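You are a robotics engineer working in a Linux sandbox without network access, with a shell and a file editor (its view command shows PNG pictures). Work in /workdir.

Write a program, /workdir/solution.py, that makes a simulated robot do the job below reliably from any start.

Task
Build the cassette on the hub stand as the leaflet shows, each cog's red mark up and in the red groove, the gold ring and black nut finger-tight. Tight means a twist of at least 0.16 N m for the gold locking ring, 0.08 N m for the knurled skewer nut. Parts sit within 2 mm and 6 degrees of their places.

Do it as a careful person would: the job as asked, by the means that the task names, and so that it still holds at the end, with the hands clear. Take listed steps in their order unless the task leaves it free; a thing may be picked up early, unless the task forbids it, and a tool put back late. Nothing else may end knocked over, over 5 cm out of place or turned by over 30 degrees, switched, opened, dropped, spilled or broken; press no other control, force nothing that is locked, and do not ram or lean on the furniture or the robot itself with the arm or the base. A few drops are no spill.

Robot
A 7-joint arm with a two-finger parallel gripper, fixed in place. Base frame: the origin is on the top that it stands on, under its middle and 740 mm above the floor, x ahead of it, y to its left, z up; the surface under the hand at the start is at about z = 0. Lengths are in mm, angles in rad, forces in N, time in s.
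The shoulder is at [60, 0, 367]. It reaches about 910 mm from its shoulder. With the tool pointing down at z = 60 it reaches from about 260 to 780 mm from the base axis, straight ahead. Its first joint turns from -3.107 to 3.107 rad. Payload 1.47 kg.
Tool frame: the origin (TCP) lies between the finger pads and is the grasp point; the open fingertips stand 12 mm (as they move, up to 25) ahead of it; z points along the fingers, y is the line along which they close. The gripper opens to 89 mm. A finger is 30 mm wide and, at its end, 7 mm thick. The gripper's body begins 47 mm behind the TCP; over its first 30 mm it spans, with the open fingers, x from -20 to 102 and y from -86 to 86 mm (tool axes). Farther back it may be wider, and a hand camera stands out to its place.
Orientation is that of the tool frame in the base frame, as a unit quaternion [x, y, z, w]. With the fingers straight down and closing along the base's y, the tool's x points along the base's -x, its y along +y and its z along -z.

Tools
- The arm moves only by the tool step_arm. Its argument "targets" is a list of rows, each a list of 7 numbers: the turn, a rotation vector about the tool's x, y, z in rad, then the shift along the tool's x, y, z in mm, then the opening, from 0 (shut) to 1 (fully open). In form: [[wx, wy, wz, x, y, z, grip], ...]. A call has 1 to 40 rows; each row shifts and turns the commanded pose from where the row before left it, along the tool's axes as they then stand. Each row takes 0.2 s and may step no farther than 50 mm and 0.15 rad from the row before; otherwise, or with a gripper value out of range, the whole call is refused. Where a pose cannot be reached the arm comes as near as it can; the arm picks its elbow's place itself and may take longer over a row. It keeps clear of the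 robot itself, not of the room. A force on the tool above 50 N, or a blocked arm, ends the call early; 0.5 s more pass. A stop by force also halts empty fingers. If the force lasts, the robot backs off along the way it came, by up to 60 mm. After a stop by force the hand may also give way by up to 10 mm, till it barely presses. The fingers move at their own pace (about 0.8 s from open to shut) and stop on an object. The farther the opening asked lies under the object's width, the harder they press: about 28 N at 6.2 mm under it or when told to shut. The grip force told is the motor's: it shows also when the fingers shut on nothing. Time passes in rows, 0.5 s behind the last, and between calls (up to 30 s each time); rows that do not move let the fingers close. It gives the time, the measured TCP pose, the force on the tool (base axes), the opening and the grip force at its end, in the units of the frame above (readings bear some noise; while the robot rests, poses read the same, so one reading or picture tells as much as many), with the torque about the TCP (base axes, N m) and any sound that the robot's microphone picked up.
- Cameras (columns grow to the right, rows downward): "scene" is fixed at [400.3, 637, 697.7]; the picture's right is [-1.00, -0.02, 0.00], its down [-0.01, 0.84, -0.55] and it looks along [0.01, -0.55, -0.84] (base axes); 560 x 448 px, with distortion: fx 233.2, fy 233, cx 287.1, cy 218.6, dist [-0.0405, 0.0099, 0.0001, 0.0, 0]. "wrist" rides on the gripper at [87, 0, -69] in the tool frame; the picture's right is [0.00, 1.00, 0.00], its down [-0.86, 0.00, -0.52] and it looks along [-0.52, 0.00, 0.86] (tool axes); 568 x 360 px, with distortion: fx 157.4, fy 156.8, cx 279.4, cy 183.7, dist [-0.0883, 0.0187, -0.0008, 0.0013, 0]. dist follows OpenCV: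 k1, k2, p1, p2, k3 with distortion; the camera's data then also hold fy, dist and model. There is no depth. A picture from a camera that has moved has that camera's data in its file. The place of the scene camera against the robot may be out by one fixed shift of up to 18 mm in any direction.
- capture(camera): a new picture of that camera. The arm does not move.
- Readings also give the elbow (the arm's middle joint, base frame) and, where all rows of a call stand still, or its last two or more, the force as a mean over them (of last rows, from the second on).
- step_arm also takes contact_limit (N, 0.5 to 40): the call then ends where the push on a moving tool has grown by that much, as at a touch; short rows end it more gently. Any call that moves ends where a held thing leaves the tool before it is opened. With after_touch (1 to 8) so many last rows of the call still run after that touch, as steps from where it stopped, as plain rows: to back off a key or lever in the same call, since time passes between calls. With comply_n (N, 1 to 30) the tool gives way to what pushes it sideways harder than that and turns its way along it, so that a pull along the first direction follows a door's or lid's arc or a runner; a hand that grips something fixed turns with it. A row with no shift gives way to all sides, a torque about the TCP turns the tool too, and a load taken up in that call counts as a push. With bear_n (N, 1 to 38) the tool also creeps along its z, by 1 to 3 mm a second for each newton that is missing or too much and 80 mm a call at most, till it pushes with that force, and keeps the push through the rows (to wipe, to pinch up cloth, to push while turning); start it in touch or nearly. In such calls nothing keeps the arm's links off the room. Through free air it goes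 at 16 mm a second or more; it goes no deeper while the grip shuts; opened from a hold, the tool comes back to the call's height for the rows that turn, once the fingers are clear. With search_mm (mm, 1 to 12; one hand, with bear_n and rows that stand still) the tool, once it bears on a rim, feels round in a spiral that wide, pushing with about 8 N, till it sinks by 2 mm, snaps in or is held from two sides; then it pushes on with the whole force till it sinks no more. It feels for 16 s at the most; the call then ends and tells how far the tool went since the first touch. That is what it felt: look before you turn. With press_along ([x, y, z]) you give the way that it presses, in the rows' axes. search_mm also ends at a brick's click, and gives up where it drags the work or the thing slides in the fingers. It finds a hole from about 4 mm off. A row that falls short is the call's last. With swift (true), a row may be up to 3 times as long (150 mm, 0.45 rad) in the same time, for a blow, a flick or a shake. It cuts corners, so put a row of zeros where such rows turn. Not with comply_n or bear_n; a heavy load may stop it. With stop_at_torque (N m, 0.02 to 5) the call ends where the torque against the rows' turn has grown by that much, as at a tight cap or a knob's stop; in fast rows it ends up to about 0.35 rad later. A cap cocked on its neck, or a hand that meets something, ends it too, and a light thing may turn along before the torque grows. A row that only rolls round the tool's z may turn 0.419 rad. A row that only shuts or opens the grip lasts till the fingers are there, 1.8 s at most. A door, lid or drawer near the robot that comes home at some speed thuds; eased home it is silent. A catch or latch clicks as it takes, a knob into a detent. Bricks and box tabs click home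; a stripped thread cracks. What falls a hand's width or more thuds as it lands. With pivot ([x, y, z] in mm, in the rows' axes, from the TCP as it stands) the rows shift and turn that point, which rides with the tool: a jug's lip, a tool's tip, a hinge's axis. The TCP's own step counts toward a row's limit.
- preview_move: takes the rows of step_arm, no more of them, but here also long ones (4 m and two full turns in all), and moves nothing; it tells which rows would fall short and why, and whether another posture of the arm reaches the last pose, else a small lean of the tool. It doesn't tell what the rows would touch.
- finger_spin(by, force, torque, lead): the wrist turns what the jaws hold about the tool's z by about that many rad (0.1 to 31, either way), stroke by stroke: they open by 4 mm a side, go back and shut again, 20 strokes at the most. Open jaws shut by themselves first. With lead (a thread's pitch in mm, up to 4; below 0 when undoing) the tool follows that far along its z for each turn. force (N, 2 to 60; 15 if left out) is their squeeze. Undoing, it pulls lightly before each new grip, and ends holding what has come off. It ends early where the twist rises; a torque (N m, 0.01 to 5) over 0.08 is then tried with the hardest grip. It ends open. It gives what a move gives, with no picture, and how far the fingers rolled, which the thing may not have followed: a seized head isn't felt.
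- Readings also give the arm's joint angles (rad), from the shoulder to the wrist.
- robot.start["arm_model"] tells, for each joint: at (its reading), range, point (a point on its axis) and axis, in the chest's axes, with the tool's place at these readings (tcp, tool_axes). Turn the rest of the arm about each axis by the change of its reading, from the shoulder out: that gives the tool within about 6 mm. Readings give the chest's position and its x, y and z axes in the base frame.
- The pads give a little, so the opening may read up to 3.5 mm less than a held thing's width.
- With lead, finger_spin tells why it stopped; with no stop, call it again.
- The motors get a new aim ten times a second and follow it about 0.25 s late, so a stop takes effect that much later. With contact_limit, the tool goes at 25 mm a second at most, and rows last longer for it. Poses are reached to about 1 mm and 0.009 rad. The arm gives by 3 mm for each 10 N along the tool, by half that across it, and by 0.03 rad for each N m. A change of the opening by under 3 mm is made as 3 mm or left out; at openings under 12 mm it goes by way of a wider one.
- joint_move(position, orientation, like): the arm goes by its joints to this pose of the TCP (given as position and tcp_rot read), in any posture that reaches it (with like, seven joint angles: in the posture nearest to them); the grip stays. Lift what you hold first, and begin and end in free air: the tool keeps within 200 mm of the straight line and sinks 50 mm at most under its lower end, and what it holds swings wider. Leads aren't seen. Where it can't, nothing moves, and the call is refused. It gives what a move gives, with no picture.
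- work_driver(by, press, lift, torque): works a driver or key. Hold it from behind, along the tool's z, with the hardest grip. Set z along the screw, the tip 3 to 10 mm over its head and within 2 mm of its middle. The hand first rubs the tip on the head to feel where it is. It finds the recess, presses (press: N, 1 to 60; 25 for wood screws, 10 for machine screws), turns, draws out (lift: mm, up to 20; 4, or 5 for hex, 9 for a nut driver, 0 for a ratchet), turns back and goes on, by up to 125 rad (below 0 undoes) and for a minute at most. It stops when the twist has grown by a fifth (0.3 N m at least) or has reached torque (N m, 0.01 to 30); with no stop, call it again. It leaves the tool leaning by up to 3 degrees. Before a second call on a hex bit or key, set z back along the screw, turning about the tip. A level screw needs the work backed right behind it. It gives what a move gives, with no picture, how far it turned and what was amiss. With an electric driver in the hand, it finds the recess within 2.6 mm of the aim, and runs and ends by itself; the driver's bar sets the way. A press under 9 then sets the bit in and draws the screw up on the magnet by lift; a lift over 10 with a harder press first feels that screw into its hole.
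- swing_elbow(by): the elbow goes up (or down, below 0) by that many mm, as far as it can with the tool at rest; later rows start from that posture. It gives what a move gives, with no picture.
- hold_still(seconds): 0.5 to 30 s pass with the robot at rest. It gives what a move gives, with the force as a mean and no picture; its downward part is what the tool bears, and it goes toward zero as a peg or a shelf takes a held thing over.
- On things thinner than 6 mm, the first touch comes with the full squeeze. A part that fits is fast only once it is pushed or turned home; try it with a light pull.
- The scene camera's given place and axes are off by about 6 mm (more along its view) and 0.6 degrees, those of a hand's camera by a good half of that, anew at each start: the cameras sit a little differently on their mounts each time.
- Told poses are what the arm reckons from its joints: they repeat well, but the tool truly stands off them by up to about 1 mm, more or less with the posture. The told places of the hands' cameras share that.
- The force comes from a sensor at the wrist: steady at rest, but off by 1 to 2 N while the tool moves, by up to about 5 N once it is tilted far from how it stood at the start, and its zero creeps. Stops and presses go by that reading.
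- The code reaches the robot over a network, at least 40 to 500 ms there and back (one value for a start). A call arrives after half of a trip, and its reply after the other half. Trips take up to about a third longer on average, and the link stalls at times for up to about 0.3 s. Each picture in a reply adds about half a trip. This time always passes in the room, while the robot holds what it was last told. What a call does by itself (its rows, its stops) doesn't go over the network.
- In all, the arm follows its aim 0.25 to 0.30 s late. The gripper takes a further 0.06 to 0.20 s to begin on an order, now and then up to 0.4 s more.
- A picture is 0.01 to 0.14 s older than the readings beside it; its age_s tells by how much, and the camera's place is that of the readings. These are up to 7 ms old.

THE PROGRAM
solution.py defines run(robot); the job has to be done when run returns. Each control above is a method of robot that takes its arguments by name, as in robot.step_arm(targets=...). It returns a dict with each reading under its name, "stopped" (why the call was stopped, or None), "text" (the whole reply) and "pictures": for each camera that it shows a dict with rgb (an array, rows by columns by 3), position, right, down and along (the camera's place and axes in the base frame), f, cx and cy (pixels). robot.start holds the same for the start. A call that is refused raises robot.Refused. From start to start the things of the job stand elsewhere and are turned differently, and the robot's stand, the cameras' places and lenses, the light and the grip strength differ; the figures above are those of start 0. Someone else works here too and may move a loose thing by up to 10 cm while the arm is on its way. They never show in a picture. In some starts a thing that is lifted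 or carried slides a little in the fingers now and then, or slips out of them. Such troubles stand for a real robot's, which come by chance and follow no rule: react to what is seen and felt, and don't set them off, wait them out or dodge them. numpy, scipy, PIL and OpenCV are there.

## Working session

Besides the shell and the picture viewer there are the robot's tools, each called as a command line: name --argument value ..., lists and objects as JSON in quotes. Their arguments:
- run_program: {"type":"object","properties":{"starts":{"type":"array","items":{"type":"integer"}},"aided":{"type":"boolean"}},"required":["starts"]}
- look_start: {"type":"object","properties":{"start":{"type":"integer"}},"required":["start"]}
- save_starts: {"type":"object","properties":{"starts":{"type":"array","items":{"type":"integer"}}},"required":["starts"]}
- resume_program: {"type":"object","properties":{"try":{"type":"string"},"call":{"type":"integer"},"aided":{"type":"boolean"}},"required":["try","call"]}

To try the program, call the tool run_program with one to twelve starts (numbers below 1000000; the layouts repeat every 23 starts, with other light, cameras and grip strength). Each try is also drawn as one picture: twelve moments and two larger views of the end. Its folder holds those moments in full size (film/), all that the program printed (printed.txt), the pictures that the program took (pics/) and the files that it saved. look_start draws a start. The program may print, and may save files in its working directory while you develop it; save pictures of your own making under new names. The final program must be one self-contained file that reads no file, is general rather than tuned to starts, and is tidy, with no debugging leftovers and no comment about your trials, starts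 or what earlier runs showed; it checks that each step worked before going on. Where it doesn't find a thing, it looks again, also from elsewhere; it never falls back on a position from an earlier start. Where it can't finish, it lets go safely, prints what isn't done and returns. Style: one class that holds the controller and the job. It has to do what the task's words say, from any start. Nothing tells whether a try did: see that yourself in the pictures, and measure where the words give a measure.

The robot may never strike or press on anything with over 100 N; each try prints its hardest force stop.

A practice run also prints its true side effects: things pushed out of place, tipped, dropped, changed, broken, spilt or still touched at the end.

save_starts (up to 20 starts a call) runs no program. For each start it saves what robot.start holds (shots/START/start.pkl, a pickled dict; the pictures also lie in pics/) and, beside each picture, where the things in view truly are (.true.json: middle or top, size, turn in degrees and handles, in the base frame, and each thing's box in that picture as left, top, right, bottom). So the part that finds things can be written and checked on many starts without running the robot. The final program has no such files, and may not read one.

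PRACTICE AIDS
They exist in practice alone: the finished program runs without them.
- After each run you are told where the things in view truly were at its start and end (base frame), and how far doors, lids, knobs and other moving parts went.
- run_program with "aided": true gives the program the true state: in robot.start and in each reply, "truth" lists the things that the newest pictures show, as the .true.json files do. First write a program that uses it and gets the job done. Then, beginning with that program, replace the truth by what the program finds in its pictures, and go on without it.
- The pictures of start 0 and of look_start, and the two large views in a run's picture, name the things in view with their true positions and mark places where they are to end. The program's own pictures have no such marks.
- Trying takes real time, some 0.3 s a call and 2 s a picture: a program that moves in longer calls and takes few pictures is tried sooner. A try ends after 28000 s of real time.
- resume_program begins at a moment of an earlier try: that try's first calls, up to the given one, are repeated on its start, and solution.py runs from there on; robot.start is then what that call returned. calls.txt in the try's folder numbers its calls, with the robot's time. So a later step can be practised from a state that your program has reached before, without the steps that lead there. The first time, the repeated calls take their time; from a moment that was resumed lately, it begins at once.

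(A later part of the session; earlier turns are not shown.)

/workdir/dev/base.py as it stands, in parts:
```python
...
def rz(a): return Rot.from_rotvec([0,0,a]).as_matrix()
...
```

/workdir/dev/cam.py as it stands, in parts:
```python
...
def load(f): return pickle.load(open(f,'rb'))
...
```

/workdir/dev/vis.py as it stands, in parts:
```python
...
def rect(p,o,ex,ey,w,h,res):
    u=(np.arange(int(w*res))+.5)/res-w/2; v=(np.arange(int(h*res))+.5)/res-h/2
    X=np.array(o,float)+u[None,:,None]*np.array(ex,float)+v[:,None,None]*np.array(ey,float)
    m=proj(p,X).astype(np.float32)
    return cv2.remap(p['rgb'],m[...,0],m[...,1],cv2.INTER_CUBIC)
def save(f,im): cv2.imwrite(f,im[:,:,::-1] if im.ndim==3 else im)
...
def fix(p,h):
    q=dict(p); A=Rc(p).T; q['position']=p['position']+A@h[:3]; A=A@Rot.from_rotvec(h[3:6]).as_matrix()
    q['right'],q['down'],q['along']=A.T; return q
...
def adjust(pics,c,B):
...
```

resume_program --try "runs/016_start10" --call 69 --aided true

```text
start 10: the program ran to its end; ended at 199 s after 38 calls; force stops 0; side effects: cog is still touched; picture: runs/019_start10/film.png
truly, at the start (base frame, mm): cog spacer middle [328.0, -63.0, 24.0], turned 3.0 degrees; thirty two tooth cog middle [753.0, 213.0, 78.0], turned -177.0 degrees; cog spacer middle [406.0, -59.0, 24.0], turned 3.0 degrees; twenty eight tooth cog middle [343.0, 190.0, 70.0], turned -177.0 degrees; cog spacer middle [484.0, -54.0, 24.0], turned 3.0 degrees; twenty four tooth cog middle [755.0, 166.0, 62.0], turned -177.0 degrees; cog spacer middle [562.0, -50.0, 24.0], turned 3.0 degrees; twenty one tooth cog middle [346.0, 143.0, 56.0], turned -177.0 degrees; cog spacer middle [640.0, -46.0, 24.0], turned 3.0 degrees; eighteen tooth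 cog middle [348.0, 96.0, 50.0], turned -177.0 degrees; cog spacer middle [717.0, -41.0, 24.0], turned 3.0 degrees; sixteen tooth cog middle [758.0, 119.0, 46.0], turned -177.0 degrees; cog spacer middle [795.0, -37.0, 24.0], turned 3.0 degrees; fourteen tooth cog middle [757.0, 41.0, 21.0], turned -22.0 degrees; twelve tooth cog middle [358.0, 19.0, 22.0], turned 43.0 degrees; gold locking ring middle [463.0, 15.0, 25.0], turned 3.0 degrees
truly, at the end (base frame, mm): cog spacer middle [328.0, -63.0, 24.0], turned 3.0 degrees; thirty two tooth cog middle [553.0, 137.0, 200.0], turned 5.0 degrees; cog spacer middle [406.0, -58.0, 24.0], turned 3.0 degrees; twenty eight tooth cog middle [343.0, 190.0, 70.0], turned -177.0 degrees; cog spacer middle [484.0, -54.0, 24.0], turned 3.0 degrees; twenty four tooth cog middle [755.0, 166.0, 62.0], turned -177.0 degrees; cog spacer middle [562.0, -50.0, 24.0], turned 3.0 degrees; twenty one tooth cog middle [346.0, 143.0, 56.0], turned -177.0 degrees; eighteen tooth cog middle [348.0, 97.0, 50.0], turned -177.0 degrees; cog spacer middle [717.0, -41.0, 24.0], turned 3.0 degrees; sixteen tooth cog middle [758.0, 119.0, 46.0], turned -177.0 degrees; cog spacer middle [795.0, -37.0, 24.0], turned 3.0 degrees; fourteen tooth cog middle [757.0, 41.0, 21.0], turned -22.0 degrees; twelve tooth cog middle [358.0, 19.0, 22.0], turned 43.0 degrees; gold locking ring middle [463.0, 15.0, 25.0], turned 3.0 degrees; knurled skewer nut middle [442.0, 96.0, 22.0], turned 127.0 degrees
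0, 2.7, -36.5] stopped in row 2: it sank and bears again, or is held from two sides; the commanded pose is now the measured one
time: 131.1
  up t 133.7 P [ -0.26  -1.46 196.31] e [-0.2 -1.6 -2.5] [-1.4  0.1 -0.6] F [ -1.2   1.4 -20.2] T [-1.56 -0.11 -0.14] g 9.6 22.6 
1,1,2 t 136.4 P [  1.    -1.64 164.91] e [-0.2 -2.7  0. ] [-0.3  0.2 -0.3] F [ -1.6  -0.9 -15.7] T [-1.47 -0.16 -0.19] g 7.6 21.1 STOP
  search t 153.2 P [  1.81  -1.3  160.92] e [0. 0. 0.] [ 0.2 -0.2  1. ] F [ -1.6   0.2 -15.8] T [-1.47 -0.24 -0.35] g 4.8 20.5  the tool went since the first touch: [2.1, 0.6, -4.2]
time: 153.2
  up t 155.6 P [  0.95   0.99 199.93] e [-0.6  2.3 -0.3] [0.2 0.3 1.4] F [ -2.    1.5 -20.2] T [-1.52 -0.21 -0.26] g 8.8 21.6 
1,1,-3 t 158.8 P [  1.85   2.81 179.29] e [ 0.7  1.8 12.5] [-0.2  0.1 -0.1] F [-1.3  1.5  2.1] T [-0.63 -0.02 -0.16] g 1.6 18.8 STOP
  search t 175.6 P [  4.12   3.58 255.49] e [0. 0. 0.] [-0.2  0.  -0.1] F [-1.5  1.3  2.7] T [-0.74 -0.02 -0.16] g 1.6 18.7  the tool went since the first touch: [2.0, 0.8, 76.1]
time: 175.6
  up t 178.4 P [  3.95   2.19 197.09] e [-0.2 -1.4 -2.7] [-0.2  0.  -0.1] F [-1.   1.4  2.4] T [-0.68 -0.02 -0.11] g 1.6 18.2 
1,1,4 t 181.3 P [  1.26   1.73 172.41] e [0.3 0.7 5. ] [ 0.5 -0.1  0.1] F [-2.   1.   5.5] T [-0.67 -0.08 -0.12] g 1.6 18.4 STOP
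  search t 185.6 P [  0.69  -1.96 164.19] e [0. 0. 0.] [0.3 0.1 0.2] F [-2.5  1.   9.5] T [-0.72 -0.11 -0.14] g 1.6 19.2 STOP the tool went since the first touch: [-0.3, -3.6, -7.8] stopped in row 2: it sank and bears again, or is held from two sides; the commanded pose is now the measured one
time: 185.6
  up t 187.2 P [  0.3   -1.83 199.85] e [-0.4  0.1 -0.3] [0.2 0.1 0.2] F [-1.4  1.5  2.7] T [-0.72 -0.1  -0.15] g 1.6 18.5 
0,4,0 t 190.0 P [  0.81   3.7  172.28] e [ 1.  -0.3  4.6] [ 0.8 -0.3  0.2] F [-1.7  1.2  5.8] T [-0.66 -0.04 -0.18] g 1.6 18.3 STOP
  search t 197.7 P [ -0.09  -1.9  164.27] e [0. 0. 0.] [ 0.3 -0.2  1.8] F [-2.   0.1  6.5] T [-0.61 -0.03 -0.17] g 1.6 18.8 STOP the tool went since the first touch: [0.7, -5.5, -7.8] stopped in row 2: it sank and bears again, or is held from two sides; the commanded pose is now the measured one
time: 197.7
  up t 199.3 P [  0.19  -2.41 200.24] e [ 0.3 -0.5  0.2] [ 0.1 -0.3  1.8] F [-1.6  1.8  2.3] T [-0.66 -0.08 -0.18] g 1.6 18.6 
  truth thirty two tooth cog [  1.3 187.6 200. ] 1.9 1 [198.0, 202.0]
at t 199.3 P [  0.19  -2.41 200.24] e [ 0.3 -0.5  0.2] [ 0.1 -0.3  1.8] F [-1.6  1.8  2.3] T [-0.66 -0.08 -0.18] g 1.6 18.6
```

```bash
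cd /workdir; cat runs/019_start10/printed.txt
```

```text
2,0,0 t 89.2 P [  1.4   -0.34 163.88] e [-0.4 -0.3  0. ] [0.1 0.2 0.2] F [-1.5  1.1  4.2] T [-0.65 -0.02 -0.2 ] g 1.6 18.4 STOP
  search t 97.0 P [  0.06   0.12 127.21] e [0. 0. 0.] [-1.  -1.1 -0.5] F [-1.7  1.5  3.9] T [-0.54 -0.   -0.18] g 1.6 18.7 STOP the tool went since the first touch: [-2.0, 0.1, -35.5] stopped in row 2: it sank and bears again, or is held from two sides; the commanded pose is now the measured one
time: 97.0
  up t 99.4 P [ -2.26   1.65 199.43] e [-2.3  1.5  0.5] [-1.1 -1.2 -0.5] F [-1.7  1.6  2. ] T [-0.62 -0.05 -0.22] g 1.6 18.7 
0,2,-1 t 103.1 P [ -0.15   1.5  164.27] e [-0.2 -0.5  0. ] [ 0.1 -0.1 -0. ] F [-1.7  1.6  3.9] T [-0.57 -0.01 -0.17] g 1.6 18.6 STOP
  search t 116.7 P [  0.47   0.13 127.26] e [0. 0. 0.] [ 0.6  0.  -0.6] F [-1.4  1.9  5. ] T [-0.62 -0.01 -0.21] g 1.6 19.1 STOP the tool went since the first touch: [0.0, -1.2, -37.1] stopped in row 2: it sank and bears again, or is held from two sides; the commanded pose is now the measured one
time: 116.7
  up t 119.3 P [ -0.28  -0.05 200.56] e [-0.6 -0.2  0. ] [ 0.6  0.  -0.4] F [-1.4  1.3  2.6] T [-0.7  -0.04 -0.18] g 1.6 18.6 
-2,-2,0 t 123.2 P [ -2.77  -2.29 164.1 ] e [-0.8 -0.3  0. ] [ 0.2 -0.2  0. ] F [-1.9  1.   4.7] T [-0.64 -0.09 -0.22] g 1.6 19.1 STOP
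  search t 131.1 P [ -0.29   0.13 127.36] e [0. 0. 0.] [ 0.4  0.1 -0.4] F [-1.8  0.   8. ] T [-0.68 -0.05 -0.17] g 1.6 18.4 STOP the tool went since the first touch: [2.0, 2.7, -36.5] stopped in row 2: it sank and bears again, or is held from two sides; the commanded pose is now the measured one
time: 131.1
  up t 133.7 P [ -0.26  -1.46 196.31] e [-0.2 -1.6 -2.5] [-1.4  0.1 -0.6] F [ -1.2   1.4 -20.2] T [-1.56 -0.11 -0.14] g 9.6 22.6 
1,1,2 t 136.4 P [  1.    -1.64 164.91] e [-0.2 -2.7  0. ] [-0.3  0.2 -0.3] F [ -1.6  -0.9 -15.7] T [-1.47 -0.16 -0.19] g 7.6 21.1 STOP
  search t 153.2 P [  1.81  -1.3  160.92] e [0. 0. 0.] [ 0.2 -0.2  1. ] F [ -1.6   0.2 -15.8] T [-1.47 -0.24 -0.35] g 4.8 20.5  the tool went since the first touch: [2.1, 0.6, -4.2]
time: 153.2
  up t 155.6 P [  0.95   0.99 199.93] e [-0.6  2.3 -0.3] [0.2 0.3 1.4] F [ -2.    1.5 -20.2] T [-1.52 -0.21 -0.26] g 8.8 21.6 
1,1,-3 t 158.8 P [  1.85   2.81 179.29] e [ 0.7  1.8 12.5] [-0.2  0.1 -0.1] F [-1.3  1.5  2.1] T [-0.63 -0.02 -0.16] g 1.6 18.8 STOP
  search t 175.6 P [  4.12   3.58 255.49] e [0. 0. 0.] [-0.2  0.  -0.1] F [-1.5  1.3  2.7] T [-0.74 -0.02 -0.16] g 1.6 18.7  the tool went since the first touch: [2.0, 0.8, 76.1]
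time: 175.6
  up t 178.4 P [  3.95   2.19 197.09] e [-0.2 -1.4 -2.7] [-0.2  0.  -0.1] F [-1.   1.4  2.4] T [-0.68 -0.02 -0.11] g 1.6 18.2 
1,1,4 t 181.3 P [  1.26   1.73 172.41] e [0.3 0.7 5. ] [ 0.5 -0.1  0.1] F [-2.   1.   5.5] T [-0.67 -0.08 -0.12] g 1.6 18.4 STOP
  search t 185.6 P [  0.69  -1.96 164.19] e [0. 0. 0.] [0.3 0.1 0.2] F [-2.5  1.   9.5] T [-0.72 -0.11 -0.14] g 1.6 19.2 STOP the tool went since the first touch: [-0.3, -3.6, -7.8] stopped in row 2: it sank and bears again, or is held from two sides; the commanded pose is now the measured one
time: 185.6
  up t 187.2 P [  0.3   -1.83 199.85] e [-0.4  0.1 -0.3] [0.2 0.1 0.2] F [-1.4  1.5  2.7] T [-0.72 -0.1  -0.15] g 1.6 18.5 
0,4,0 t 190.0 P [  0.81   3.7  172.28] e [ 1.  -0.3  4.6] [ 0.8 -0.3  0.2] F [-1.7  1.2  5.8] T [-0.66 -0.04 -0.18] g 1.6 18.3 STOP
  search t 197.7 P [ -0.09  -1.9  164.27] e [0. 0. 0.] [ 0.3 -0.2  1.8] F [-2.   0.1  6.5] T [-0.61 -0.03 -0.17] g 1.6 18.8 STOP the tool went since the first touch: [0.7, -5.5, -7.8] stopped in row 2: it sank and bears again, or is held from two sides; the commanded pose is now the measured one
time: 197.7
  up t 199.3 P [  0.19  -2.41 200.24] e [ 0.3 -0.5  0.2] [ 0.1 -0.3  1.8] F [-1.6  1.8  2.3] T [-0.66 -0.08 -0.18] g 1.6 18.6 
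  truth thirty two tooth cog [  1.3 187.6 200. ] 1.9 1 [198.0, 202.0]
at t 199.3 P [  0.19  -2.41 200.24] e [ 0.3 -0.5  0.2] [ 0.1 -0.3  1.8] F [-1.6  1.8  2.3] T [-0.66 -0.08 -0.18] g 1.6 18.6 
```

```bash
cd /workdir; ls -l --time-style=full-iso runs/009_start*/c00.png runs/009_start*/c17.png runs/009_start*/printed.txt runs/018_start10 runs/018_start10/film runs/019_start10 runs/019_start10/film runs/017_start10 | cut -c24-; nproc; ps aux | head -20
```

```text
t 287221 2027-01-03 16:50:33.041537827 +0000 runs/009_start1/c00.png
t 282005 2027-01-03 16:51:26.217535439 +0000 runs/009_start1/c17.png
t    151 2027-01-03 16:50:32.289537861 +0000 runs/009_start1/printed.txt
t 282016 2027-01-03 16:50:35.817537703 +0000 runs/009_start10/c00.png
t 270843 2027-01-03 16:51:29.709535282 +0000 runs/009_start10/c17.png
t    154 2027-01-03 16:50:34.526595891 +0000 runs/009_start10/printed.txt
t 317038 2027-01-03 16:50:37.033537648 +0000 runs/009_start7/c00.png
t 307977 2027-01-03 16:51:50.117534366 +0000 runs/009_start7/c17.png
t    153 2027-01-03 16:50:35.894789479 +0000 runs/009_start7/printed.txt



t    3349 1970-01-01 00:00:00.000000000 +0000 calls.txt
t    4096 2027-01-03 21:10:36.248061725 +0000 film
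t 1054494 1970-01-01 00:00:00.000000000 +0000 film.png
t  616556 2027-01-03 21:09:37.415345502 +0000 p0.pkl
t  262613 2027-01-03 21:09:37.424059244 +0000 p0.png
t    4096 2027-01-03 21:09:37.405837756 +0000 pics
t    2758 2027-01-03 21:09:37.424059244 +0000 printed.txt
t   13141 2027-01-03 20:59:11.444524123 +0000 solution.py



t   2526 1970-01-01 00:00:00.000000000 +0000 calls.txt
t   4096 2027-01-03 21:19:01.888083053 +0000 film
t 995994 1970-01-01 00:00:00.000000000 +0000 film.png
t 616548 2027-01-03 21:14:41.200003566 +0000 p0.pkl
t 262246 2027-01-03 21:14:41.212072058 +0000 p0.png
t 616548 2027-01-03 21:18:36.165881817 +0000 p1.pkl
t 261996 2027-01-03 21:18:36.168081968 +0000 p1.png
t   4096 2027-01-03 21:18:36.156015539 +0000 pics
t   3478 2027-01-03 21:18:36.172081968 +0000 printed.txt
t   5641 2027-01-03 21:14:36.882213538 +0000 solution.py



t 191890 1970-01-01 00:00:00.000000000 +0000 00_83s.png
t 179848 1970-01-01 00:00:00.000000000 +0000 01_90s.png
t 179676 1970-01-01 00:00:00.000000000 +0000 02_95s.png
t 179538 1970-01-01 00:00:00.000000000 +0000 03_106s.png
t 179716 1970-01-01 00:00:00.000000000 +0000 04_113s.png
t 179784 1970-01-01 00:00:00.000000000 +0000 05_120s.png
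t 179558 1970-01-01 00:00:00.000000000 +0000 06_130s.png
t 179597 1970-01-01 00:00:00.000000000 +0000 07_140s.png
t 179481 1970-01-01 00:00:00.000000000 +0000 08_152s.png
t 178834 1970-01-01 00:00:00.000000000 +0000 09_173s.png
t 179747 1970-01-01 00:00:00.000000000 +0000 10_185s.png
t 191886 1970-01-01 00:00:00.000000000 +0000 11_191s.png



t    2061 1970-01-01 00:00:00.000000000 +0000 calls.txt
t    4096 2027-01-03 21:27:03.280103357 +0000 film
t 1062561 1970-01-01 00:00:00.000000000 +0000 film.png
t  616557 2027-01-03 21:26:41.700102447 +0000 p1.pkl
t  266430 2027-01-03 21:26:41.712102447 +0000 p1.png
t    4096 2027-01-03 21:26:41.692248122 +0000 pics
t    3935 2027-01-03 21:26:41.716102447 +0000 printed.txt
t    5790 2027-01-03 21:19:37.890383255 +0000 solution.py



t 191890 1970-01-01 00:00:00.000000000 +0000 00_83s.png
t 179439 1970-01-01 00:00:00.000000000 +0000 01_89s.png
t 179607 1970-01-01 00:00:00.000000000 +0000 02_97s.png
t 179730 1970-01-01 00:00:00.000000000 +0000 03_103s.png
t 179346 1970-01-01 00:00:00.000000000 +0000 04_117s.png
t 179663 1970-01-01 00:00:00.000000000 +0000 05_123s.png
t 179453 1970-01-01 00:00:00.000000000 +0000 06_131s.png
t 179169 1970-01-01 00:00:00.000000000 +0000 07_153s.png
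t 181882 1970-01-01 00:00:00.000000000 +0000 08_176s.png
t 178971 1970-01-01 00:00:00.000000000 +0000 09_186s.png
t 179361 1970-01-01 00:00:00.000000000 +0000 10_198s.png
t 191284 1970-01-01 00:00:00.000000000 +0000 11_199s.png
2
USER       PID %CPU %MEM    VSZ   RSS TTY      STAT START   TIME COMMAND
root         1  0.2  0.3  65748 13684 ?        S<Ll 20:53   0:04 /process_api --firecracker-init --addr 0.0.0.0:2024 --max-ws-buffer-size 32768 --block-local-connections --log-vsock-port 5002 --control-vsock-port 5001 --listen-vsock-port 2024 --tcp-readiness-only --auth-required
root         2  0.0  0.0      0     0 ?        S    20:53   0:00 [kthreadd]
root         3  0.0  0.0      0     0 ?        S    20:53   0:00 [pool_workqueue_release]
root         4  0.0  0.0      0     0 ?        I<   20:53   0:00 [kworker/R-rcu_gp]
root         5  0.0  0.0      0     0 ?        I<   20:53   0:00 [kworker/R-sync_wq]
root         6  0.0  0.0      0     0 ?        I<   20:53   0:00 [kworker/R-kvfree_rcu_reclaim]
root         7  0.0  0.0      0     0 ?        I<   20:53   0:00 [kworker/R-slub_flushwq]
root         8  0.0  0.0      0     0 ?        I<   20:53   0:00 [kworker/R-netns]
root        10  0.0  0.0      0     0 ?        I<   20:53   0:00 [kworker/0:0H-kblockd]
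root        12  0.0  0.0      0     0 ?        I    20:53   0:00 [kworker/u8:0-ext4-rsv-conversion]
root        13  0.0  0.0      0     0 ?        I<   20:53   0:00 [kworker/R-mm_percpu_wq]
root        14  0.0  0.0      0     0 ?        S    20:53   0:00 [ksoftirqd/0]
root        15  0.0  0.0      0     0 ?        I    20:53   0:00 [rcu_preempt]
root        16  0.0  0.0      0     0 ?        S    20:53   0:00 [rcu_exp_par_gp_kthread_worker/0]
root        17  0.0  0.0      0     0 ?        S    20:53   0:00 [rcu_exp_gp_kthread_worker]
root        18  0.0  0.0      0     0 ?        S    20:53   0:00 [migration/0]
root        19  0.0  0.0      0     0 ?        I<   20:53   0:00 [kworker/R-vmap_drain]
root        20  0.0  0.0      0     0 ?        I<   20:53   0:00 [kworker/R-vmap_drain_helpers]
root        21  0.0  0.0      0     0 ?        S    20:53   0:00 [cpuhp/0]
```

```bash
cd /workdir
cat dev/cam.py | head -40; sed -n '/^def run/,$p' runs/009_start1/solution.py; sed -n '/^def run/,$p' runs/013_start10/solution.py; python3 -c "
import pickle
d=pickle.load(open('shots/10/start.pkl','rb')); print(d['arm_model'])"
```

```text
import numpy as np, cv2, pickle
def K(p): return np.array([[p['f'],0,p['cx']],[0,p['fy'],p['cy']],[0,0,1.]])
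def Rc(p): return np.array([p['right'],p['down'],p['along']],float)
def proj(p,X):
    X=np.asarray(X,float); q=(X-p['position'])@Rc(p).T
    x=q[...,0]/q[...,2]; y=q[...,1]/q[...,2]; k1,k2,p1,p2,k3=p['dist']; r=x*x+y*y
    d=1+k1*r+k2*r*r+k3*r**3
    return np.stack([p['f']*(x*d+2*p1*x*y+p2*(r+2*x*x))+p['cx'],p['fy']*(y*d+p1*(r+2*y*y)+2*p2*x*y)+p['cy']],-1)
def ray(p,uv):
    u=cv2.undistortPointsIter(np.array(uv,float).reshape(-1,1,2),K(p),np.array(p['dist'],float),None,None,(3,50,1e-9)).reshape(-1,2)
    d=np.c_[u,np.ones(len(u))]@Rc(p); return d/np.linalg.norm(d,axis=1)[:,None]
def onz(p,uv,z):
    d=ray(p,uv); return p['position']+d*((z-p['position'][2])/d[:,2])[:,None]
def tri(obs):
    A=np.zeros((3,3));b=np.zeros(3)
    for p,uv in obs:
        d=ray(p,uv)[0]; M=np.eye(3)-np.outer(d,d); A+=M; b+=M@p['position']
    return np.linalg.solve(A,b)
def load(f): return pickle.load(open(f,'rb'))
def rect(p,o,ex,ey,w,h,res):
    u=(np.arange(int(w*res))+.5)/res-w/2; v=(np.arange(int(h*res))+.5)/res-h/2
    X=np.array(o,float)+u[None,:,None]*np.array(ex,float)+v[:,None,None]*np.array(ey,float)
    m=proj(p,X).astype(np.float32)
    return cv2.remap(p['rgb'],m[...,0],m[...,1],cv2.INTER_CUBIC)
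def save(f,im): cv2.imwrite(f,im[:,:,::-1] if im.ndim==3 else im)
def run(robot):
    s=Base(robot); s.board()
    def D(deg): a=np.radians(deg); return s.tool([0,0,-1],[np.cos(a),np.sin(a),0])
    s.jump(s.W([0,150,330]),D(-90)); s.snap('c00')
    k=1
    for p,a in [((0,150,230),-90),((0,190,215),-90),((0,190,215),-30),((0,190,215),30),((0,190,215),90),((0,100,215),90),((0,100,215),0),((0,100,215),-90),((0,70,110),-90),((0,40,110),0),((0,20,110),90),((0,0,70),0),((0,40,60),-90),((-100,80,90),-90),((-100,60,90),0),((100,60,90),0),((140,80,90),-90)]:
        s.go(s.W(p),D(a)); s.snap(f'c{k:02d}'); k+=1
def run(robot):
    s=Dev(robot); s.restore('/workdir/tmp/st10.pkl')
    T=s.tool([0,0.5,-0.86],[0,-1,0]); T2=s.tool([0,0.25,-0.97],[0,-1,0])
    s.go(s.W([0,60,230])); s.jump(s.W([205,160,230]),T)
    for k,p in enumerate([(205,230,180),(205,190,150),(205,150,110)]): s.go(s.W(p),T); s.snap(f'r{k}')
    s.go(s.W([205,100,230])); s.jump(s.W([-205,160,240]),T2)
    for k,p in enumerate([(-205,230,175),(-205,190,150),(-205,150,115)]): s.go(s.W(p),T2); s.snap(f'l{k}')
    s.go(s.W([-205,150,260]))
    ph=np.radians(10); R=s.tool([np.sin(ph),0,-np.cos(ph)],[1,0,0]); C=s.W([205,252,78.5])
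    s.jump(C-R[:,2]*150,R); s.grip(24); s.snap('p0')
    s.go(C-R[:,2]*100,R); s.snap('p1')
    s.fine(C-R[:,2]*50,R,1); s.show(); s.snap('p2')
    s.grip(0); s.hold(); s.snap('p3'); pickle.dump((s.R.T@(C-s.p),s.R.T@s.B),open('held.pkl','wb'))
    s.go(s.p+[0,0,40],step=10); s.hold();s.snap('p4'); s.tru('thirty')
    s.go(s.p+[0,0,170]); s.go(s.W([60,100,350]))
    R2=s.tool([-np.sin(ph),np.cos(ph),0],[-1,0,0]); P=s.W([0,191.9,240])-R2[:,2]*50
    for like in ([-.3,.5,0,1.8,1.5,1.5,-1],[-.3,.5,0,1.8,1.5,1.5,2],[-.3,.5,0,1.8,-1.5,-1.5,0]):
        q,e=s.ik(P,R2,like); print(q.round(2),e)
    s.jump(P,R2,like=[-.3,.5,0,1.8,1.5,1.5,-1]); s.hold(); s.snap('p5'); s.snap('s0','scene'); s.tru('thirty')
    s.go(P-[0,0,75],R2); s.hold(); s.snap('p6'); s.snap('s1','scene'); s.tru('thirty')
{'at': [0.97599, -0.64071, -0.44558, 2.43124, -0.26861, 1.31144, -2.46057], 'range': [[-3.05433, 3.05433], [-2.02458, 2.05949], [-3.05433, 3.05433], [-0.05236, 3.15905], [-3.05433, 3.05433], [-1.65806, 3.10669], [-3.05433, 3.05433]], 'point': [[60.0, 0.0, 0.0], [60.0, 0.0, 0.0], [-38.1, -145.1, 234.9], [1.9, -126.3, 263.2], [287.0, 78.2, 247.7], [287.0, 78.2, 247.7], [346.0, 126.1, 150.8]], 'axis': [[0.0, 0.0, 1.0], [-0.8283, 0.5603, 0.0], [-0.3349, -0.4951, 0.8017], [-0.5538, 0.7918, 0.2576], [0.751, 0.6086, -0.2561], [-0.6294, 0.7771, 0.0012], [-0.0004, 0.0012, -1.0]], 'slides': [False, False, False, False, False, False, False], 'tcp': [345.9, 126.3, 1.0], 'tool_axes': [[-1.0, 0.0003, 0.0004], [0.0003, 1.0, 0.0012], [-0.0004, 0.0012, -1.0]]}
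```

```bash
cd /workdir; cat > tmp/t.py <<'E'
import sys; sys.path.insert(0,'dev')
exec(open('dev/base.py').read()); exec(open('dev/vis.py').read())
rows=[]
for st in (1,7,10):
    D=[load(f'runs/009_start{st}/c{k:02d}.pkl') for k in range(18)]
    x=adjust([d['pic'] for d in D[1:]],D[0]['c'],D[0]['B']); c=np.r_[x[6:8],0]; B=rz(x[8])
    P=[]
    for d in D:
        p=fix(d['pic'],x); p['position']=(p['position']-c)@B
        for k in ('right','down','along'): p[k]=p[k]@B
        P.append(p)
    pickle.dump(P,open(f'tmp/pics{st}.pkl','wb'))
    r=[]
    for k,C in ((17,(200,80,22)),(16,(200,80,22)),(14,(-200,80,25)),(14,(-95,70,30))):
        im=rect(P[k],C,[1,0,0],[0,-1,0],80,80,5); cv2.drawMarker(im,(200,200),(0,255,0)); r.append(im)
    rows.append(np.hstack(r))
save('tmp/v.png',np.vstack(rows))
E
python3 tmp/t.py
```

```text
cal [0.0838, 2.2781, -2.2366, -0.0036, 0.0073, 0.0035, 548.255, -230.1008, -0.022] 0.13853825061170255
cal [0.6856, 3.3028, -3.6452, -0.0, 0.0089, -0.0025, 485.3324, 318.5294, 0.8701] 0.14911511622002394
cal [-0.5856, -0.2812, -3.9993, -0.0003, 0.001, -0.0059, 561.8464, -50.3201, 0.0545] 0.16098901775431784
```

View /workdir/tmp/v.png

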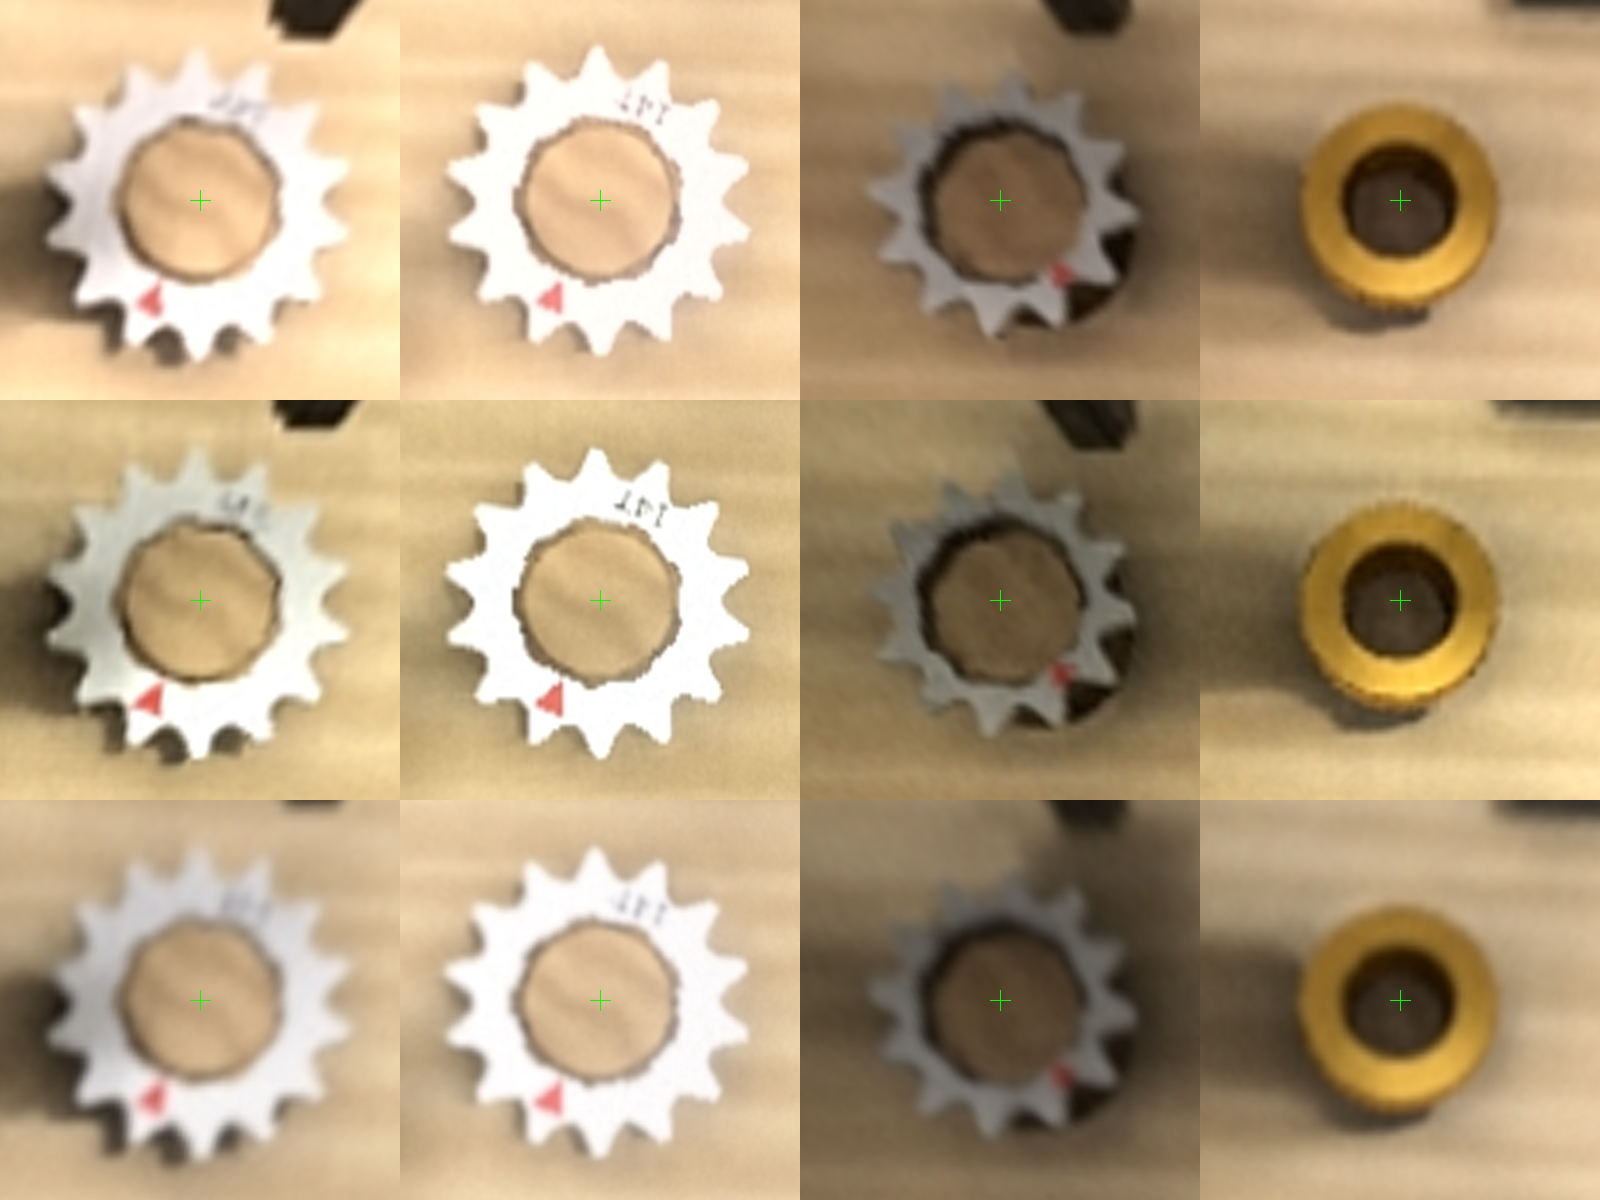

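```bash
cd /workdir; cat > dev/core.py <<'E'
import pickle
from types import SimpleNamespace
import cv2
import numpy as np
from scipy.spatial.transform import Rotation as Rot
from scipy.optimize import least_squares
from scipy.ndimage import map_coordinates, gaussian_filter1d
np.set_printoptions(suppress=True,linewidth=200)
X,Y,Z=np.eye(3)
def vec(*a): return np.array(a,float)
def unit(v): return np.asarray(v,float)/np.linalg.norm(v)
def rot(axis,deg): return Rot.from_rotvec(np.radians(deg)*unit(axis)).as_matrix()
def rotvec(R): return Rot.from_matrix(R).as_rotvec()
def down(yaw): return rot(Z,yaw)@np.diag([1.,-1,-1])
def level(yaw,pitch=90): return down(yaw)@rot(X,-pitch)
def spokes(n,phase=0): a=np.radians(phase)+np.arange(n)*2*np.pi/n; return np.c_[np.cos(a),np.sin(a),0*a]
def grid(reach,step): g=np.arange(-reach,reach+1e-6,step); return np.stack(np.meshgrid(g,g,[0.]),-1).reshape(-1,1,3)
HUB=vec(0,191.9,0)
def view(raw,h):
    A=np.array([raw['right'],raw['down'],raw['along']],float).T; B=rot(Z,np.degrees(h[8]))
    P=np.array(raw['position'],float)+A@h[:3]-[h[6],h[7],0]
    return SimpleNamespace(rgb=raw['rgb'].astype(np.float32),at=P@B,axes=B.T@A@Rot.from_rotvec(h[3:6]).as_matrix(),f=vec(raw['f'],raw['fy']),c=vec(raw['cx'],raw['cy']),dist=raw['dist'])
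def proj(v,P):
    q=(P-v.at)@v.axes; x=q[...,0]/q[...,2]; y=q[...,1]/q[...,2]; k1,k2,p1,p2,k3=v.dist; r=x*x+y*y
    d=1+k1*r+k2*r*r+k3*r**3
    return np.stack([x*d+2*p1*x*y+p2*(r+2*x*x),y*d+p1*(r+2*y*y)+2*p2*x*y],-1)*v.f+v.c
def samp(im,v,P):
    m=proj(v,P); return map_coordinates(im,[m[...,1],m[...,0]],order=1,mode='nearest')
def free(v,P):
    m=proj(v,P); u,w=m[...,0],m[...,1]
    return ((P-v.at)@v.axes[:,2]>20)&(u>6)&(u<562)&(w>6)&(w<282)&((w<204)|(abs(u-281)<52))
def circle(v,im,C,r,sign,reach):
    e=spokes(60)
    if not free(v,C+e*(r+2)).all(): return None
    px=np.linalg.norm(C-v.at)/v.f[0]; C=C.copy()
    if reach>1.5:
        O=grid(reach,.75); C=C+O[(sign*(samp(im,v,C+O+e*(r-px))-samp(im,v,C+O+e*(r+px)))).mean(1).argmax(),0]
    for it in range(2):
        t=np.linspace(-2.5*px,2.5*px,41)
        g=-sign*gaussian_filter1d(samp(im,v,C+e[:,None]*(r+t)[None,:,None]),5,axis=1,order=1,mode='nearest')
        g=np.maximum(g-.6*g.max(1,keepdims=True),0); w=g.sum(1); d=(g*t).sum(1)/(w+1e-9)
        A=np.c_[e[:,:2],np.ones(60)]; W=W0=np.minimum(w/(np.median(w)+1e-9),1)
        for k in range(4):
            x=np.linalg.lstsq(A*W[:,None],d*W,rcond=None)[0]; W=W0/np.sqrt(1+((A@x-d)/(.25*px))**2)
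        C[:2]+=x[:2]
    return C
def dots(v,im,C,reach):
    P=C+spokes(16)*26.3; ok=free(v,P)
    for z in (122,135,148,163):
        Q=P+(v.at-P)*((z-P[:,2])/(v.at[2]-P[:,2]))[:,None]; ok&=np.linalg.norm((Q-C)[:,:2],axis=1)>22
    P0=P[ok]
    if len(P0)<4: return []
    L=cv2.GaussianBlur(im,(0,0),.7)-cv2.GaussianBlur(im,(0,0),1.6)
    O=grid(reach,.4); P=P0+O[np.minimum(samp(L,v,P0+O),.15).mean(1).argmax(),0]
    O=grid(1.5,.15); val=samp(L,v,P+O); w=np.maximum(val-.6*val.max(0),0)
    return [(a,proj(v,b)) for a,b,m in zip(P0,P+(w[...,None]*O).sum(0)/(w.sum(0)[:,None]+1e-9),val.max(0)) if m>.02]
def measure(v,reach):
    out=[]
    for k in range(7):
        C=vec(78*(k-3),0,24)
        if unit(v.at-C)[2]<.7: continue
        m=circle(v,np.log(v.rgb[...,0]+40),C,15.7,1,reach)
        if m is not None: out.append((C,proj(v,m)))
    if v.at[2]>200: out+=dots(v,np.log(v.rgb.mean(2)+20),HUB+118*Z,reach)
    return out
def adjust(pics,x):
    for reach in (7,3,1.5):
        obs=[(p,measure(view(p,x),reach)) for p in pics]
        obs=[({**p,'rgb':np.zeros(1)},np.array([a for a,_ in m]),np.array([b for _,b in m])) for p,m in obs if m]
        def res(x): return np.concatenate([(proj(view(p,x),a)-b).ravel() for p,a,b in obs])
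        x=least_squares(res,x,loss='soft_l1',f_scale=.3,x_scale='jac').x
    print('cal',x.round(4).tolist(),np.median(abs(res(x))))
    return x
class Core:
    def __init__(s,robot,state=None):
        s.robot=robot; s.model=robot.start.get('arm_model'); s.h=np.zeros(9)
        if state: s.h,s.model=pickle.load(open(state,'rb'))
        s.o=robot.start; s.frame(s.h); s.opening=min(88.9,s.gap); s.truth=robot.start.get('truth')
    def frame(s,h):
        s.h=h; s.c=vec(h[6],h[7],0); s.B=rot(Z,np.degrees(h[8])); s.take(s.o); s.aim=(s.p,s.R)
    def take(s,o):
        s.o=o; s.p=(np.array(o['position'],float)-s.c)@s.B; s.R=s.B.T@Rot.from_quat(o['tcp_rot']).as_matrix()
        s.f=np.array(o.get('mean force',o['force']),float)@s.B; s.t=np.array(o['wrist_torque'],float)@s.B; s.gap=o['finger_gap']; s.q=np.array(o['joint angles'])
        return o
    def show(s,tag='',off=None):
        o=s.o; p=s.p if off is None else s.p+s.R@off-HUB
        print(tag,'t',o['time'],'P',p.round(2),'e',(s.p-s.aim[0]).round(1),np.degrees(rotvec(s.R@s.aim[1].T)).round(1),'F',s.f.round(1),'T',s.t.round(2),'g',o['finger_gap'],o['grasp_force'],'STOP' if o['stopped'] else '',*[l[:300] for l in o['text'].split('\n') if l.split(':')[0] not in ('time','position','tcp_rot','force','wrist_torque','finger_gap','grasp_force','joint angles','elbow','chest position','chest axes','mean force',"joints allow a turn about the tool's z of") and 'as much as was asked' not in l],flush=True)
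    def rows(s,a,b,step=45,turn=.14):
        w=rotvec(a[1].T@b[1]); d=b[0]-a[0]
        n=max(1,int(np.ceil(max(np.linalg.norm(d)/step,np.linalg.norm(w)/turn)-1e-6)))
        return [[*map(float,w/n),*map(float,(a[1]@Rot.from_rotvec(w*k/n).as_matrix()).T@d/n),s.opening/88.9] for k in range(n)]
    def move(s,p=None,R=None,step=45,turn=.14,limit=None,rest=0):
        a=s.aim; b=(a[0] if p is None else np.array(p,float),a[1] if R is None else R)
        rows=s.rows(a,b,step,turn)+[[0.]*6+[s.opening/88.9]]*rest
        kw={'contact_limit':limit} if limit else {}
        for i in range(0,len(rows),40):
            if s.take(s.robot.step_arm(targets=rows[i:i+40],**kw))['stopped']:
                d=b[0]-a[0]; k=np.clip((s.p-a[0])@d/max(d@d,1e-9),0,1)
                s.aim=(a[0]+k*d,a[1]@Rot.from_rotvec(k*rotvec(a[1].T@b[1])).as_matrix()); return True
        s.aim=b; return False
    def path(s,*legs):
        rows=[]; a=s.aim
        for p,R,step in legs:
            b=(np.array(p,float),R); rows+=s.rows(a,b,step); a=b
        for i in range(0,len(rows),40):
            if s.take(s.robot.step_arm(targets=rows[i:i+40]))['stopped']:
                s.aim=(s.p,s.R); s.show('PATH STOP'); return True
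        s.aim=a
    def shift(s,d,**kw): return s.move(s.aim[0]+d,**kw)
    def grip(s,mm):
        s.opening=float(mm); s.take(s.robot.step_arm(targets=[[0.]*6+[mm/88.9]])); return s.gap
    def fk(s,q):
        m=s.model; R=np.eye(3); t=np.zeros(3); ax=[]; pt=[]
        for i in range(7):
            a=unit(m['axis'][i]); c=np.array(m['point'][i],float)
            ax.append(R@a); pt.append(R@c+t)
            Q=cv2.Rodrigues(a*(q[i]-m['at'][i]))[0]
            t=t+R@(c-Q@c); R=R@Q
        C=np.array(s.o['chest position'])
        return R@np.array(m['tcp'])+t+C,R@np.array(m['tool_axes']).T,np.array(ax),np.array(pt)+C
    def ik(s,p,R,q0):
        p=s.c+s.B@p; R=s.B@R
        q=np.array(q0,float); pull=q.copy(); lim=np.array(s.model['range'])
        for it in range(60):
            P,Q,ax,pt=s.fk(q)
            e=np.r_[(p-P)/300,rotvec(R@Q.T)]
            J=np.r_[np.cross(ax,P-pt).T/300,ax.T]
            Ji=J.T@np.linalg.inv(J@J.T+1e-3*np.eye(6))
            dq=Ji@e+(0.2*(np.eye(7)-Ji@J)@(pull-q) if it<45 else 0)
            q=np.clip(q+dq*min(1,0.3/max(1e-9,abs(dq).max())),lim[:,0]+.05,lim[:,1]-.05)
        return q,np.linalg.norm(e)*300
    def posture(s,p,R):
        Q=s.B@R; P=s.c+s.B@p-Q[:,2]*250; az=np.arctan2(P[1],P[0]-60); yaw=np.arctan2(Q[1,0],Q[0,0])
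        return s.ik(p,R,[az,0.1,0,2,0,1,(az-yaw+np.pi)%(2*np.pi)-np.pi] if R[2,2]<-.5 else [az,.9,0,1.56,1.15,1.9,2.2])
    def jump(s,p,R):
        p=np.array(p,float); q,e=s.posture(p,R)
        s.take(s.robot.joint_move(position=(s.c+s.B@p).tolist(),orientation=Rot.from_matrix(s.B@R).as_quat().tolist(),like=q.tolist())); s.aim=(p,R)
    def raw(s):
        o=s.robot.capture(camera='wrist'); s.truth=o.get('truth'); return o['pictures']['wrist']
    def cap(s,name=None):
        r=s.raw()
        if name: pickle.dump(dict(raw=r,h=s.h,p=s.p,R=s.R,truth=s.truth,gap=s.gap),open(name+'.pkl','wb')); cv2.imwrite(name+'.png',r['rgb'][:,:,::-1])
        return r
    def tru(s,name='',zmin=110):
        for t in s.truth or []:
            if name in t['name'] and t['centre'][2]>zmin: print('  truth',t['name'],((np.array(t['centre'])-s.c)@s.B-HUB).round(1),round(t['yaw']-np.degrees(s.h[8]),1),t['tilt'],t['foot_top_z'])
    def calib(s):
        sp=np.array([t['centre'] for t in s.truth if t['name']=='cog spacer']); d=sp[-1]-sp[0]
        s.frame(np.r_[np.zeros(6),sp.mean(0)[:2],np.arctan2(d[1],d[0])])
        s.jump([0,150,240],down(-90)); pics=[s.cap('k0')]
        for p,a in [((0,190,225),-10),((0,190,225),70),((0,20,110),70),((0,40,110),0)]:
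            if p[2]<200 and s.p[2]>200: s.move([0,60,215])
            s.move(p,down(a),turn=.14); pics.append(s.cap(f'k{len(pics)}'))
        s.frame(adjust(pics,s.h)); pickle.dump((s.h,s.model),open('state.pkl','wb'))
        s.jump([0,0,120],down(0))
E
cat > tmp/t.py <<'E'
exec(open('dev/core.py').read())
import json
for st in range(23):
    o=pickle.load(open(f'shots/{st}/start.pkl','rb')); T=json.load(open(f'shots/{st}/pics/000_scene.true.json'))['things']
    s=Core(SimpleNamespace(start=o)); sp=np.array([t['centre'] for t in T if t['name']=='cog spacer']); d=sp[-1]-sp[0]
    s.frame(np.r_[np.zeros(6),sp.mean(0)[:2],np.arctan2(d[1],d[0])])
    def rad(p): P=s.c+s.B@vec(*p,0)-[60,0,0]; return int(np.hypot(*P[:2])),int(np.degrees(np.arctan2(P[1],P[0])-s.h[8]))
    out=[]
    for C,d in (((205,252,78),50),((205,205,62),50),((205,158,46),52)):
        R=rot(Y,-10)@down(0); q,e=s.posture(vec(*C)-R[:,2]*d,R); out.append((round(float(q[3]),2),round(e)))
    q,e=s.posture(HUB+[0,-50,127],level(-175))
    print(st,len(sp),o['position'],s.h[6:8].round(),round(np.degrees(s.h[8])),rad((234,0)),rad((200,80)),rad((205,252)),rad((-234,0)),rad((-205,252)),out,q.round(1),round(e))
E
python3 tmp/t.py
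```

```text
0 7 [116.2, 390.8, 368.9] [498. 262.] 41 (741, -7) (702, -1) (724, 12) (283, -19) (337, 28) [(1.19, 0), (1.26, 0), (1.3, 0)] [ 0.3  1.1 -0.   1.5  1.2  1.8  2.1] 0
1 7 [278.3, -293.8, 360.9] [ 548. -230.] -1 (759, -16) (706, -11) (699, 2) (338, -40) (290, 6) [(1.38, 0), (1.38, 0), (1.36, 0)] [-0.6  1.3 -0.   1.2  1.   2.   2.1] 0
2 7 [433.8, -161.9, 309.4] [ 529. -122.] -4 (716, -7) (676, 0) (700, 13) (258, -20) (316, 30) [(1.36, 0), (1.42, 0), (1.46, 0)] [-0.4  1.1 -0.   1.6  1.1  1.8  2. ] 0
3 7 [453.6, -246.8, 352.8] [ 575. -113.] 3 (755, -10) (710, -4) (722, 8) (307, -27) (323, 20) [(1.21, 0), (1.26, 0), (1.28, 0)] [-0.4  1.2 -0.   1.4  1.1  1.9  2.1] 0
4 7 [462.7, 4.2, 280.8] [500.  91.] 2 (680, 6) (661, 13) (727, 27) (222, 20) (407, 54) [(1.13, 0), (1.29, 0), (1.42, 0)] [-0.   0.9 -0.   1.9  1.4  1.6  1.9] 0
5 7 [383.8, -359.0, 366.3] [ 524. -184.] 4 (717, -17) (664, -11) (656, 3) (305, -44) (248, 8) [(1.63, 0), (1.63, 0), (1.62, 0)] [-0.5  1.2 -0.   1.4  1.   2.   2. ] 0
6 7 [461.3, 35.4, 287.6] [ 532. -117.] -5 (718, -6) (680, 0) (707, 14) (258, -17) (326, 32) [(1.32, 0), (1.39, 0), (1.43, 0)] [-0.4  1.1 -0.   1.6  1.2  1.8  2. ] 0
7 7 [177.7, 453.2, 319.8] [485. 318.] 50 (761, -9) (718, -3) (734, 10) (307, -22) (339, 23) [(1.1, 0), (1.17, 0), (1.2, 0)] [ 0.4  1.2 -0.   1.4  1.1  1.9  2.1] 0
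8 7 [458.0, -68.7, 319.1] [ 557. -257.] -4 (780, -16) (727, -11) (719, 2) (357, -38) (310, 5) [(1.24, 0), (1.24, 0), (1.21, 0)] [-0.7  1.3 -0.   1.   1.   2.   2.2] 0
9 7 [446.5, 118.9, 281.8] [546. 212.] 38 (759, -10) (715, -4) (728, 9) (309, -25) (331, 21) [(1.16, 0), (1.21, 0), (1.23, 0)] [ 0.2  1.2 -0.   1.3  1.1  1.9  2.1] 0
10 7 [346.1, 126.3, 367.9] [562. -50.] 3 (736, -6) (698, 0) (724, 13) (275, -16) (341, 30) [(1.19, 0), (1.27, 0), (1.31, 0)] [-0.3  1.1 -0.   1.5  1.2  1.8  2. ] 0
11 7 [468.8, -201.6, 352.1] [ 548. -173.] 4 (737, -16) (685, -10) (679, 3) (318, -41) (271, 8) [(1.5, 0), (1.51, 0), (1.49, 0)] [-0.5  1.2 -0.   1.3  1.   2.   2.1] 0
12 7 [452.4, 270.8, 368.7] [558. -62.] 0 (734, -5) (697, 1) (727, 14) (271, -13) (347, 32) [(1.16, 0), (1.25, 0), (1.3, 0)] [-0.3  1.1 -0.   1.6  1.2  1.8  2. ] 0
13 7 [351.5, -224.9, 298.5] [ 528. -148.] -6 (721, -8) (680, -1) (702, 12) (266, -22) (314, 28) [(1.35, 0), (1.41, 0), (1.45, 0)] [-0.5  1.1 -0.   1.6  1.1  1.8  2. ] 0
14 6 [283.0, 251.0, 318.1] [574.  58.] 41 (723, -23) (662, -18) (634, -3) (348, -56) (226, -9) [(1.75, 0), (1.72, 0), (1.67, 0)] [-0.   1.3 -0.   1.2  0.9  2.1  2.1] 0
15 7 [442.2, -137.2, 347.5] [567. -88.] -2 (746, -5) (709, 0) (736, 14) (284, -14) (352, 30) [(1.09, 0), (1.17, 0), (1.23, 0)] [-0.4  1.1 -0.   1.5  1.2  1.8  2.1] 0
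16 7 [332.1, -250.4, 290.0] [520. -76.] 6 (693, -10) (650, -4) (665, 10) (248, -30) (274, 27) [(1.58, 0), (1.62, 0), (1.64, 0)] [-0.4  1.  -0.   1.7  1.1  1.8  2. ] 0
17 7 [356.1, 356.4, 320.4] [534. 137.] 39 (714, -15) (663, -9) (661, 5) (293, -41) (255, 13) [(1.61, 0), (1.62, 0), (1.61, 0)] [ 0.1  1.1 -0.   1.4  1.   1.9  2. ] 0
18 7 [457.2, 72.3, 368.7] [ 581. -169.] 3 (770, -14) (720, -9) (718, 4) (339, -35) (310, 10) [(1.25, 0), (1.26, 0), (1.25, 0)] [-0.5  1.3 -0.   1.2  1.1  2.   2.2] 0
19 7 [341.6, -316.3, 313.9] [ 536. -222.] 1 (742, -18) (687, -12) (676, 1) (331, -44) (266, 4) [(1.52, 0), (1.52, 0), (1.49, 0)] [-0.6  1.2 -0.   1.2  1.   2.   2.1] 0
20 7 [452.1, -99.6, 278.4] [ 537. -188.] -2 (737, -13) (689, -7) (692, 6) (302, -34) (289, 16) [(1.42, 0), (1.45, 0), (1.45, 0)] [-0.6  1.2 -0.   1.4  1.   1.9  2.1] 0
21 7 [188.7, 367.8, 318.3] [516. 225.] 39 (738, -8) (697, -2) (715, 11) (285, -23) (323, 25) [(1.26, 0), (1.32, 0), (1.35, 0)] [ 0.3  1.1 -0.   1.5  1.1  1.8  2.1] 0
22 7 [271.9, -307.6, 301.6] [ 541. -184.] -4 (742, -11) (696, -5) (706, 8) (298, -29) (307, 19) [(1.33, 0), (1.37, 0), (1.38, 0)] [-0.6  1.2 -0.   1.4  1.1  1.9  2.1] 0
```

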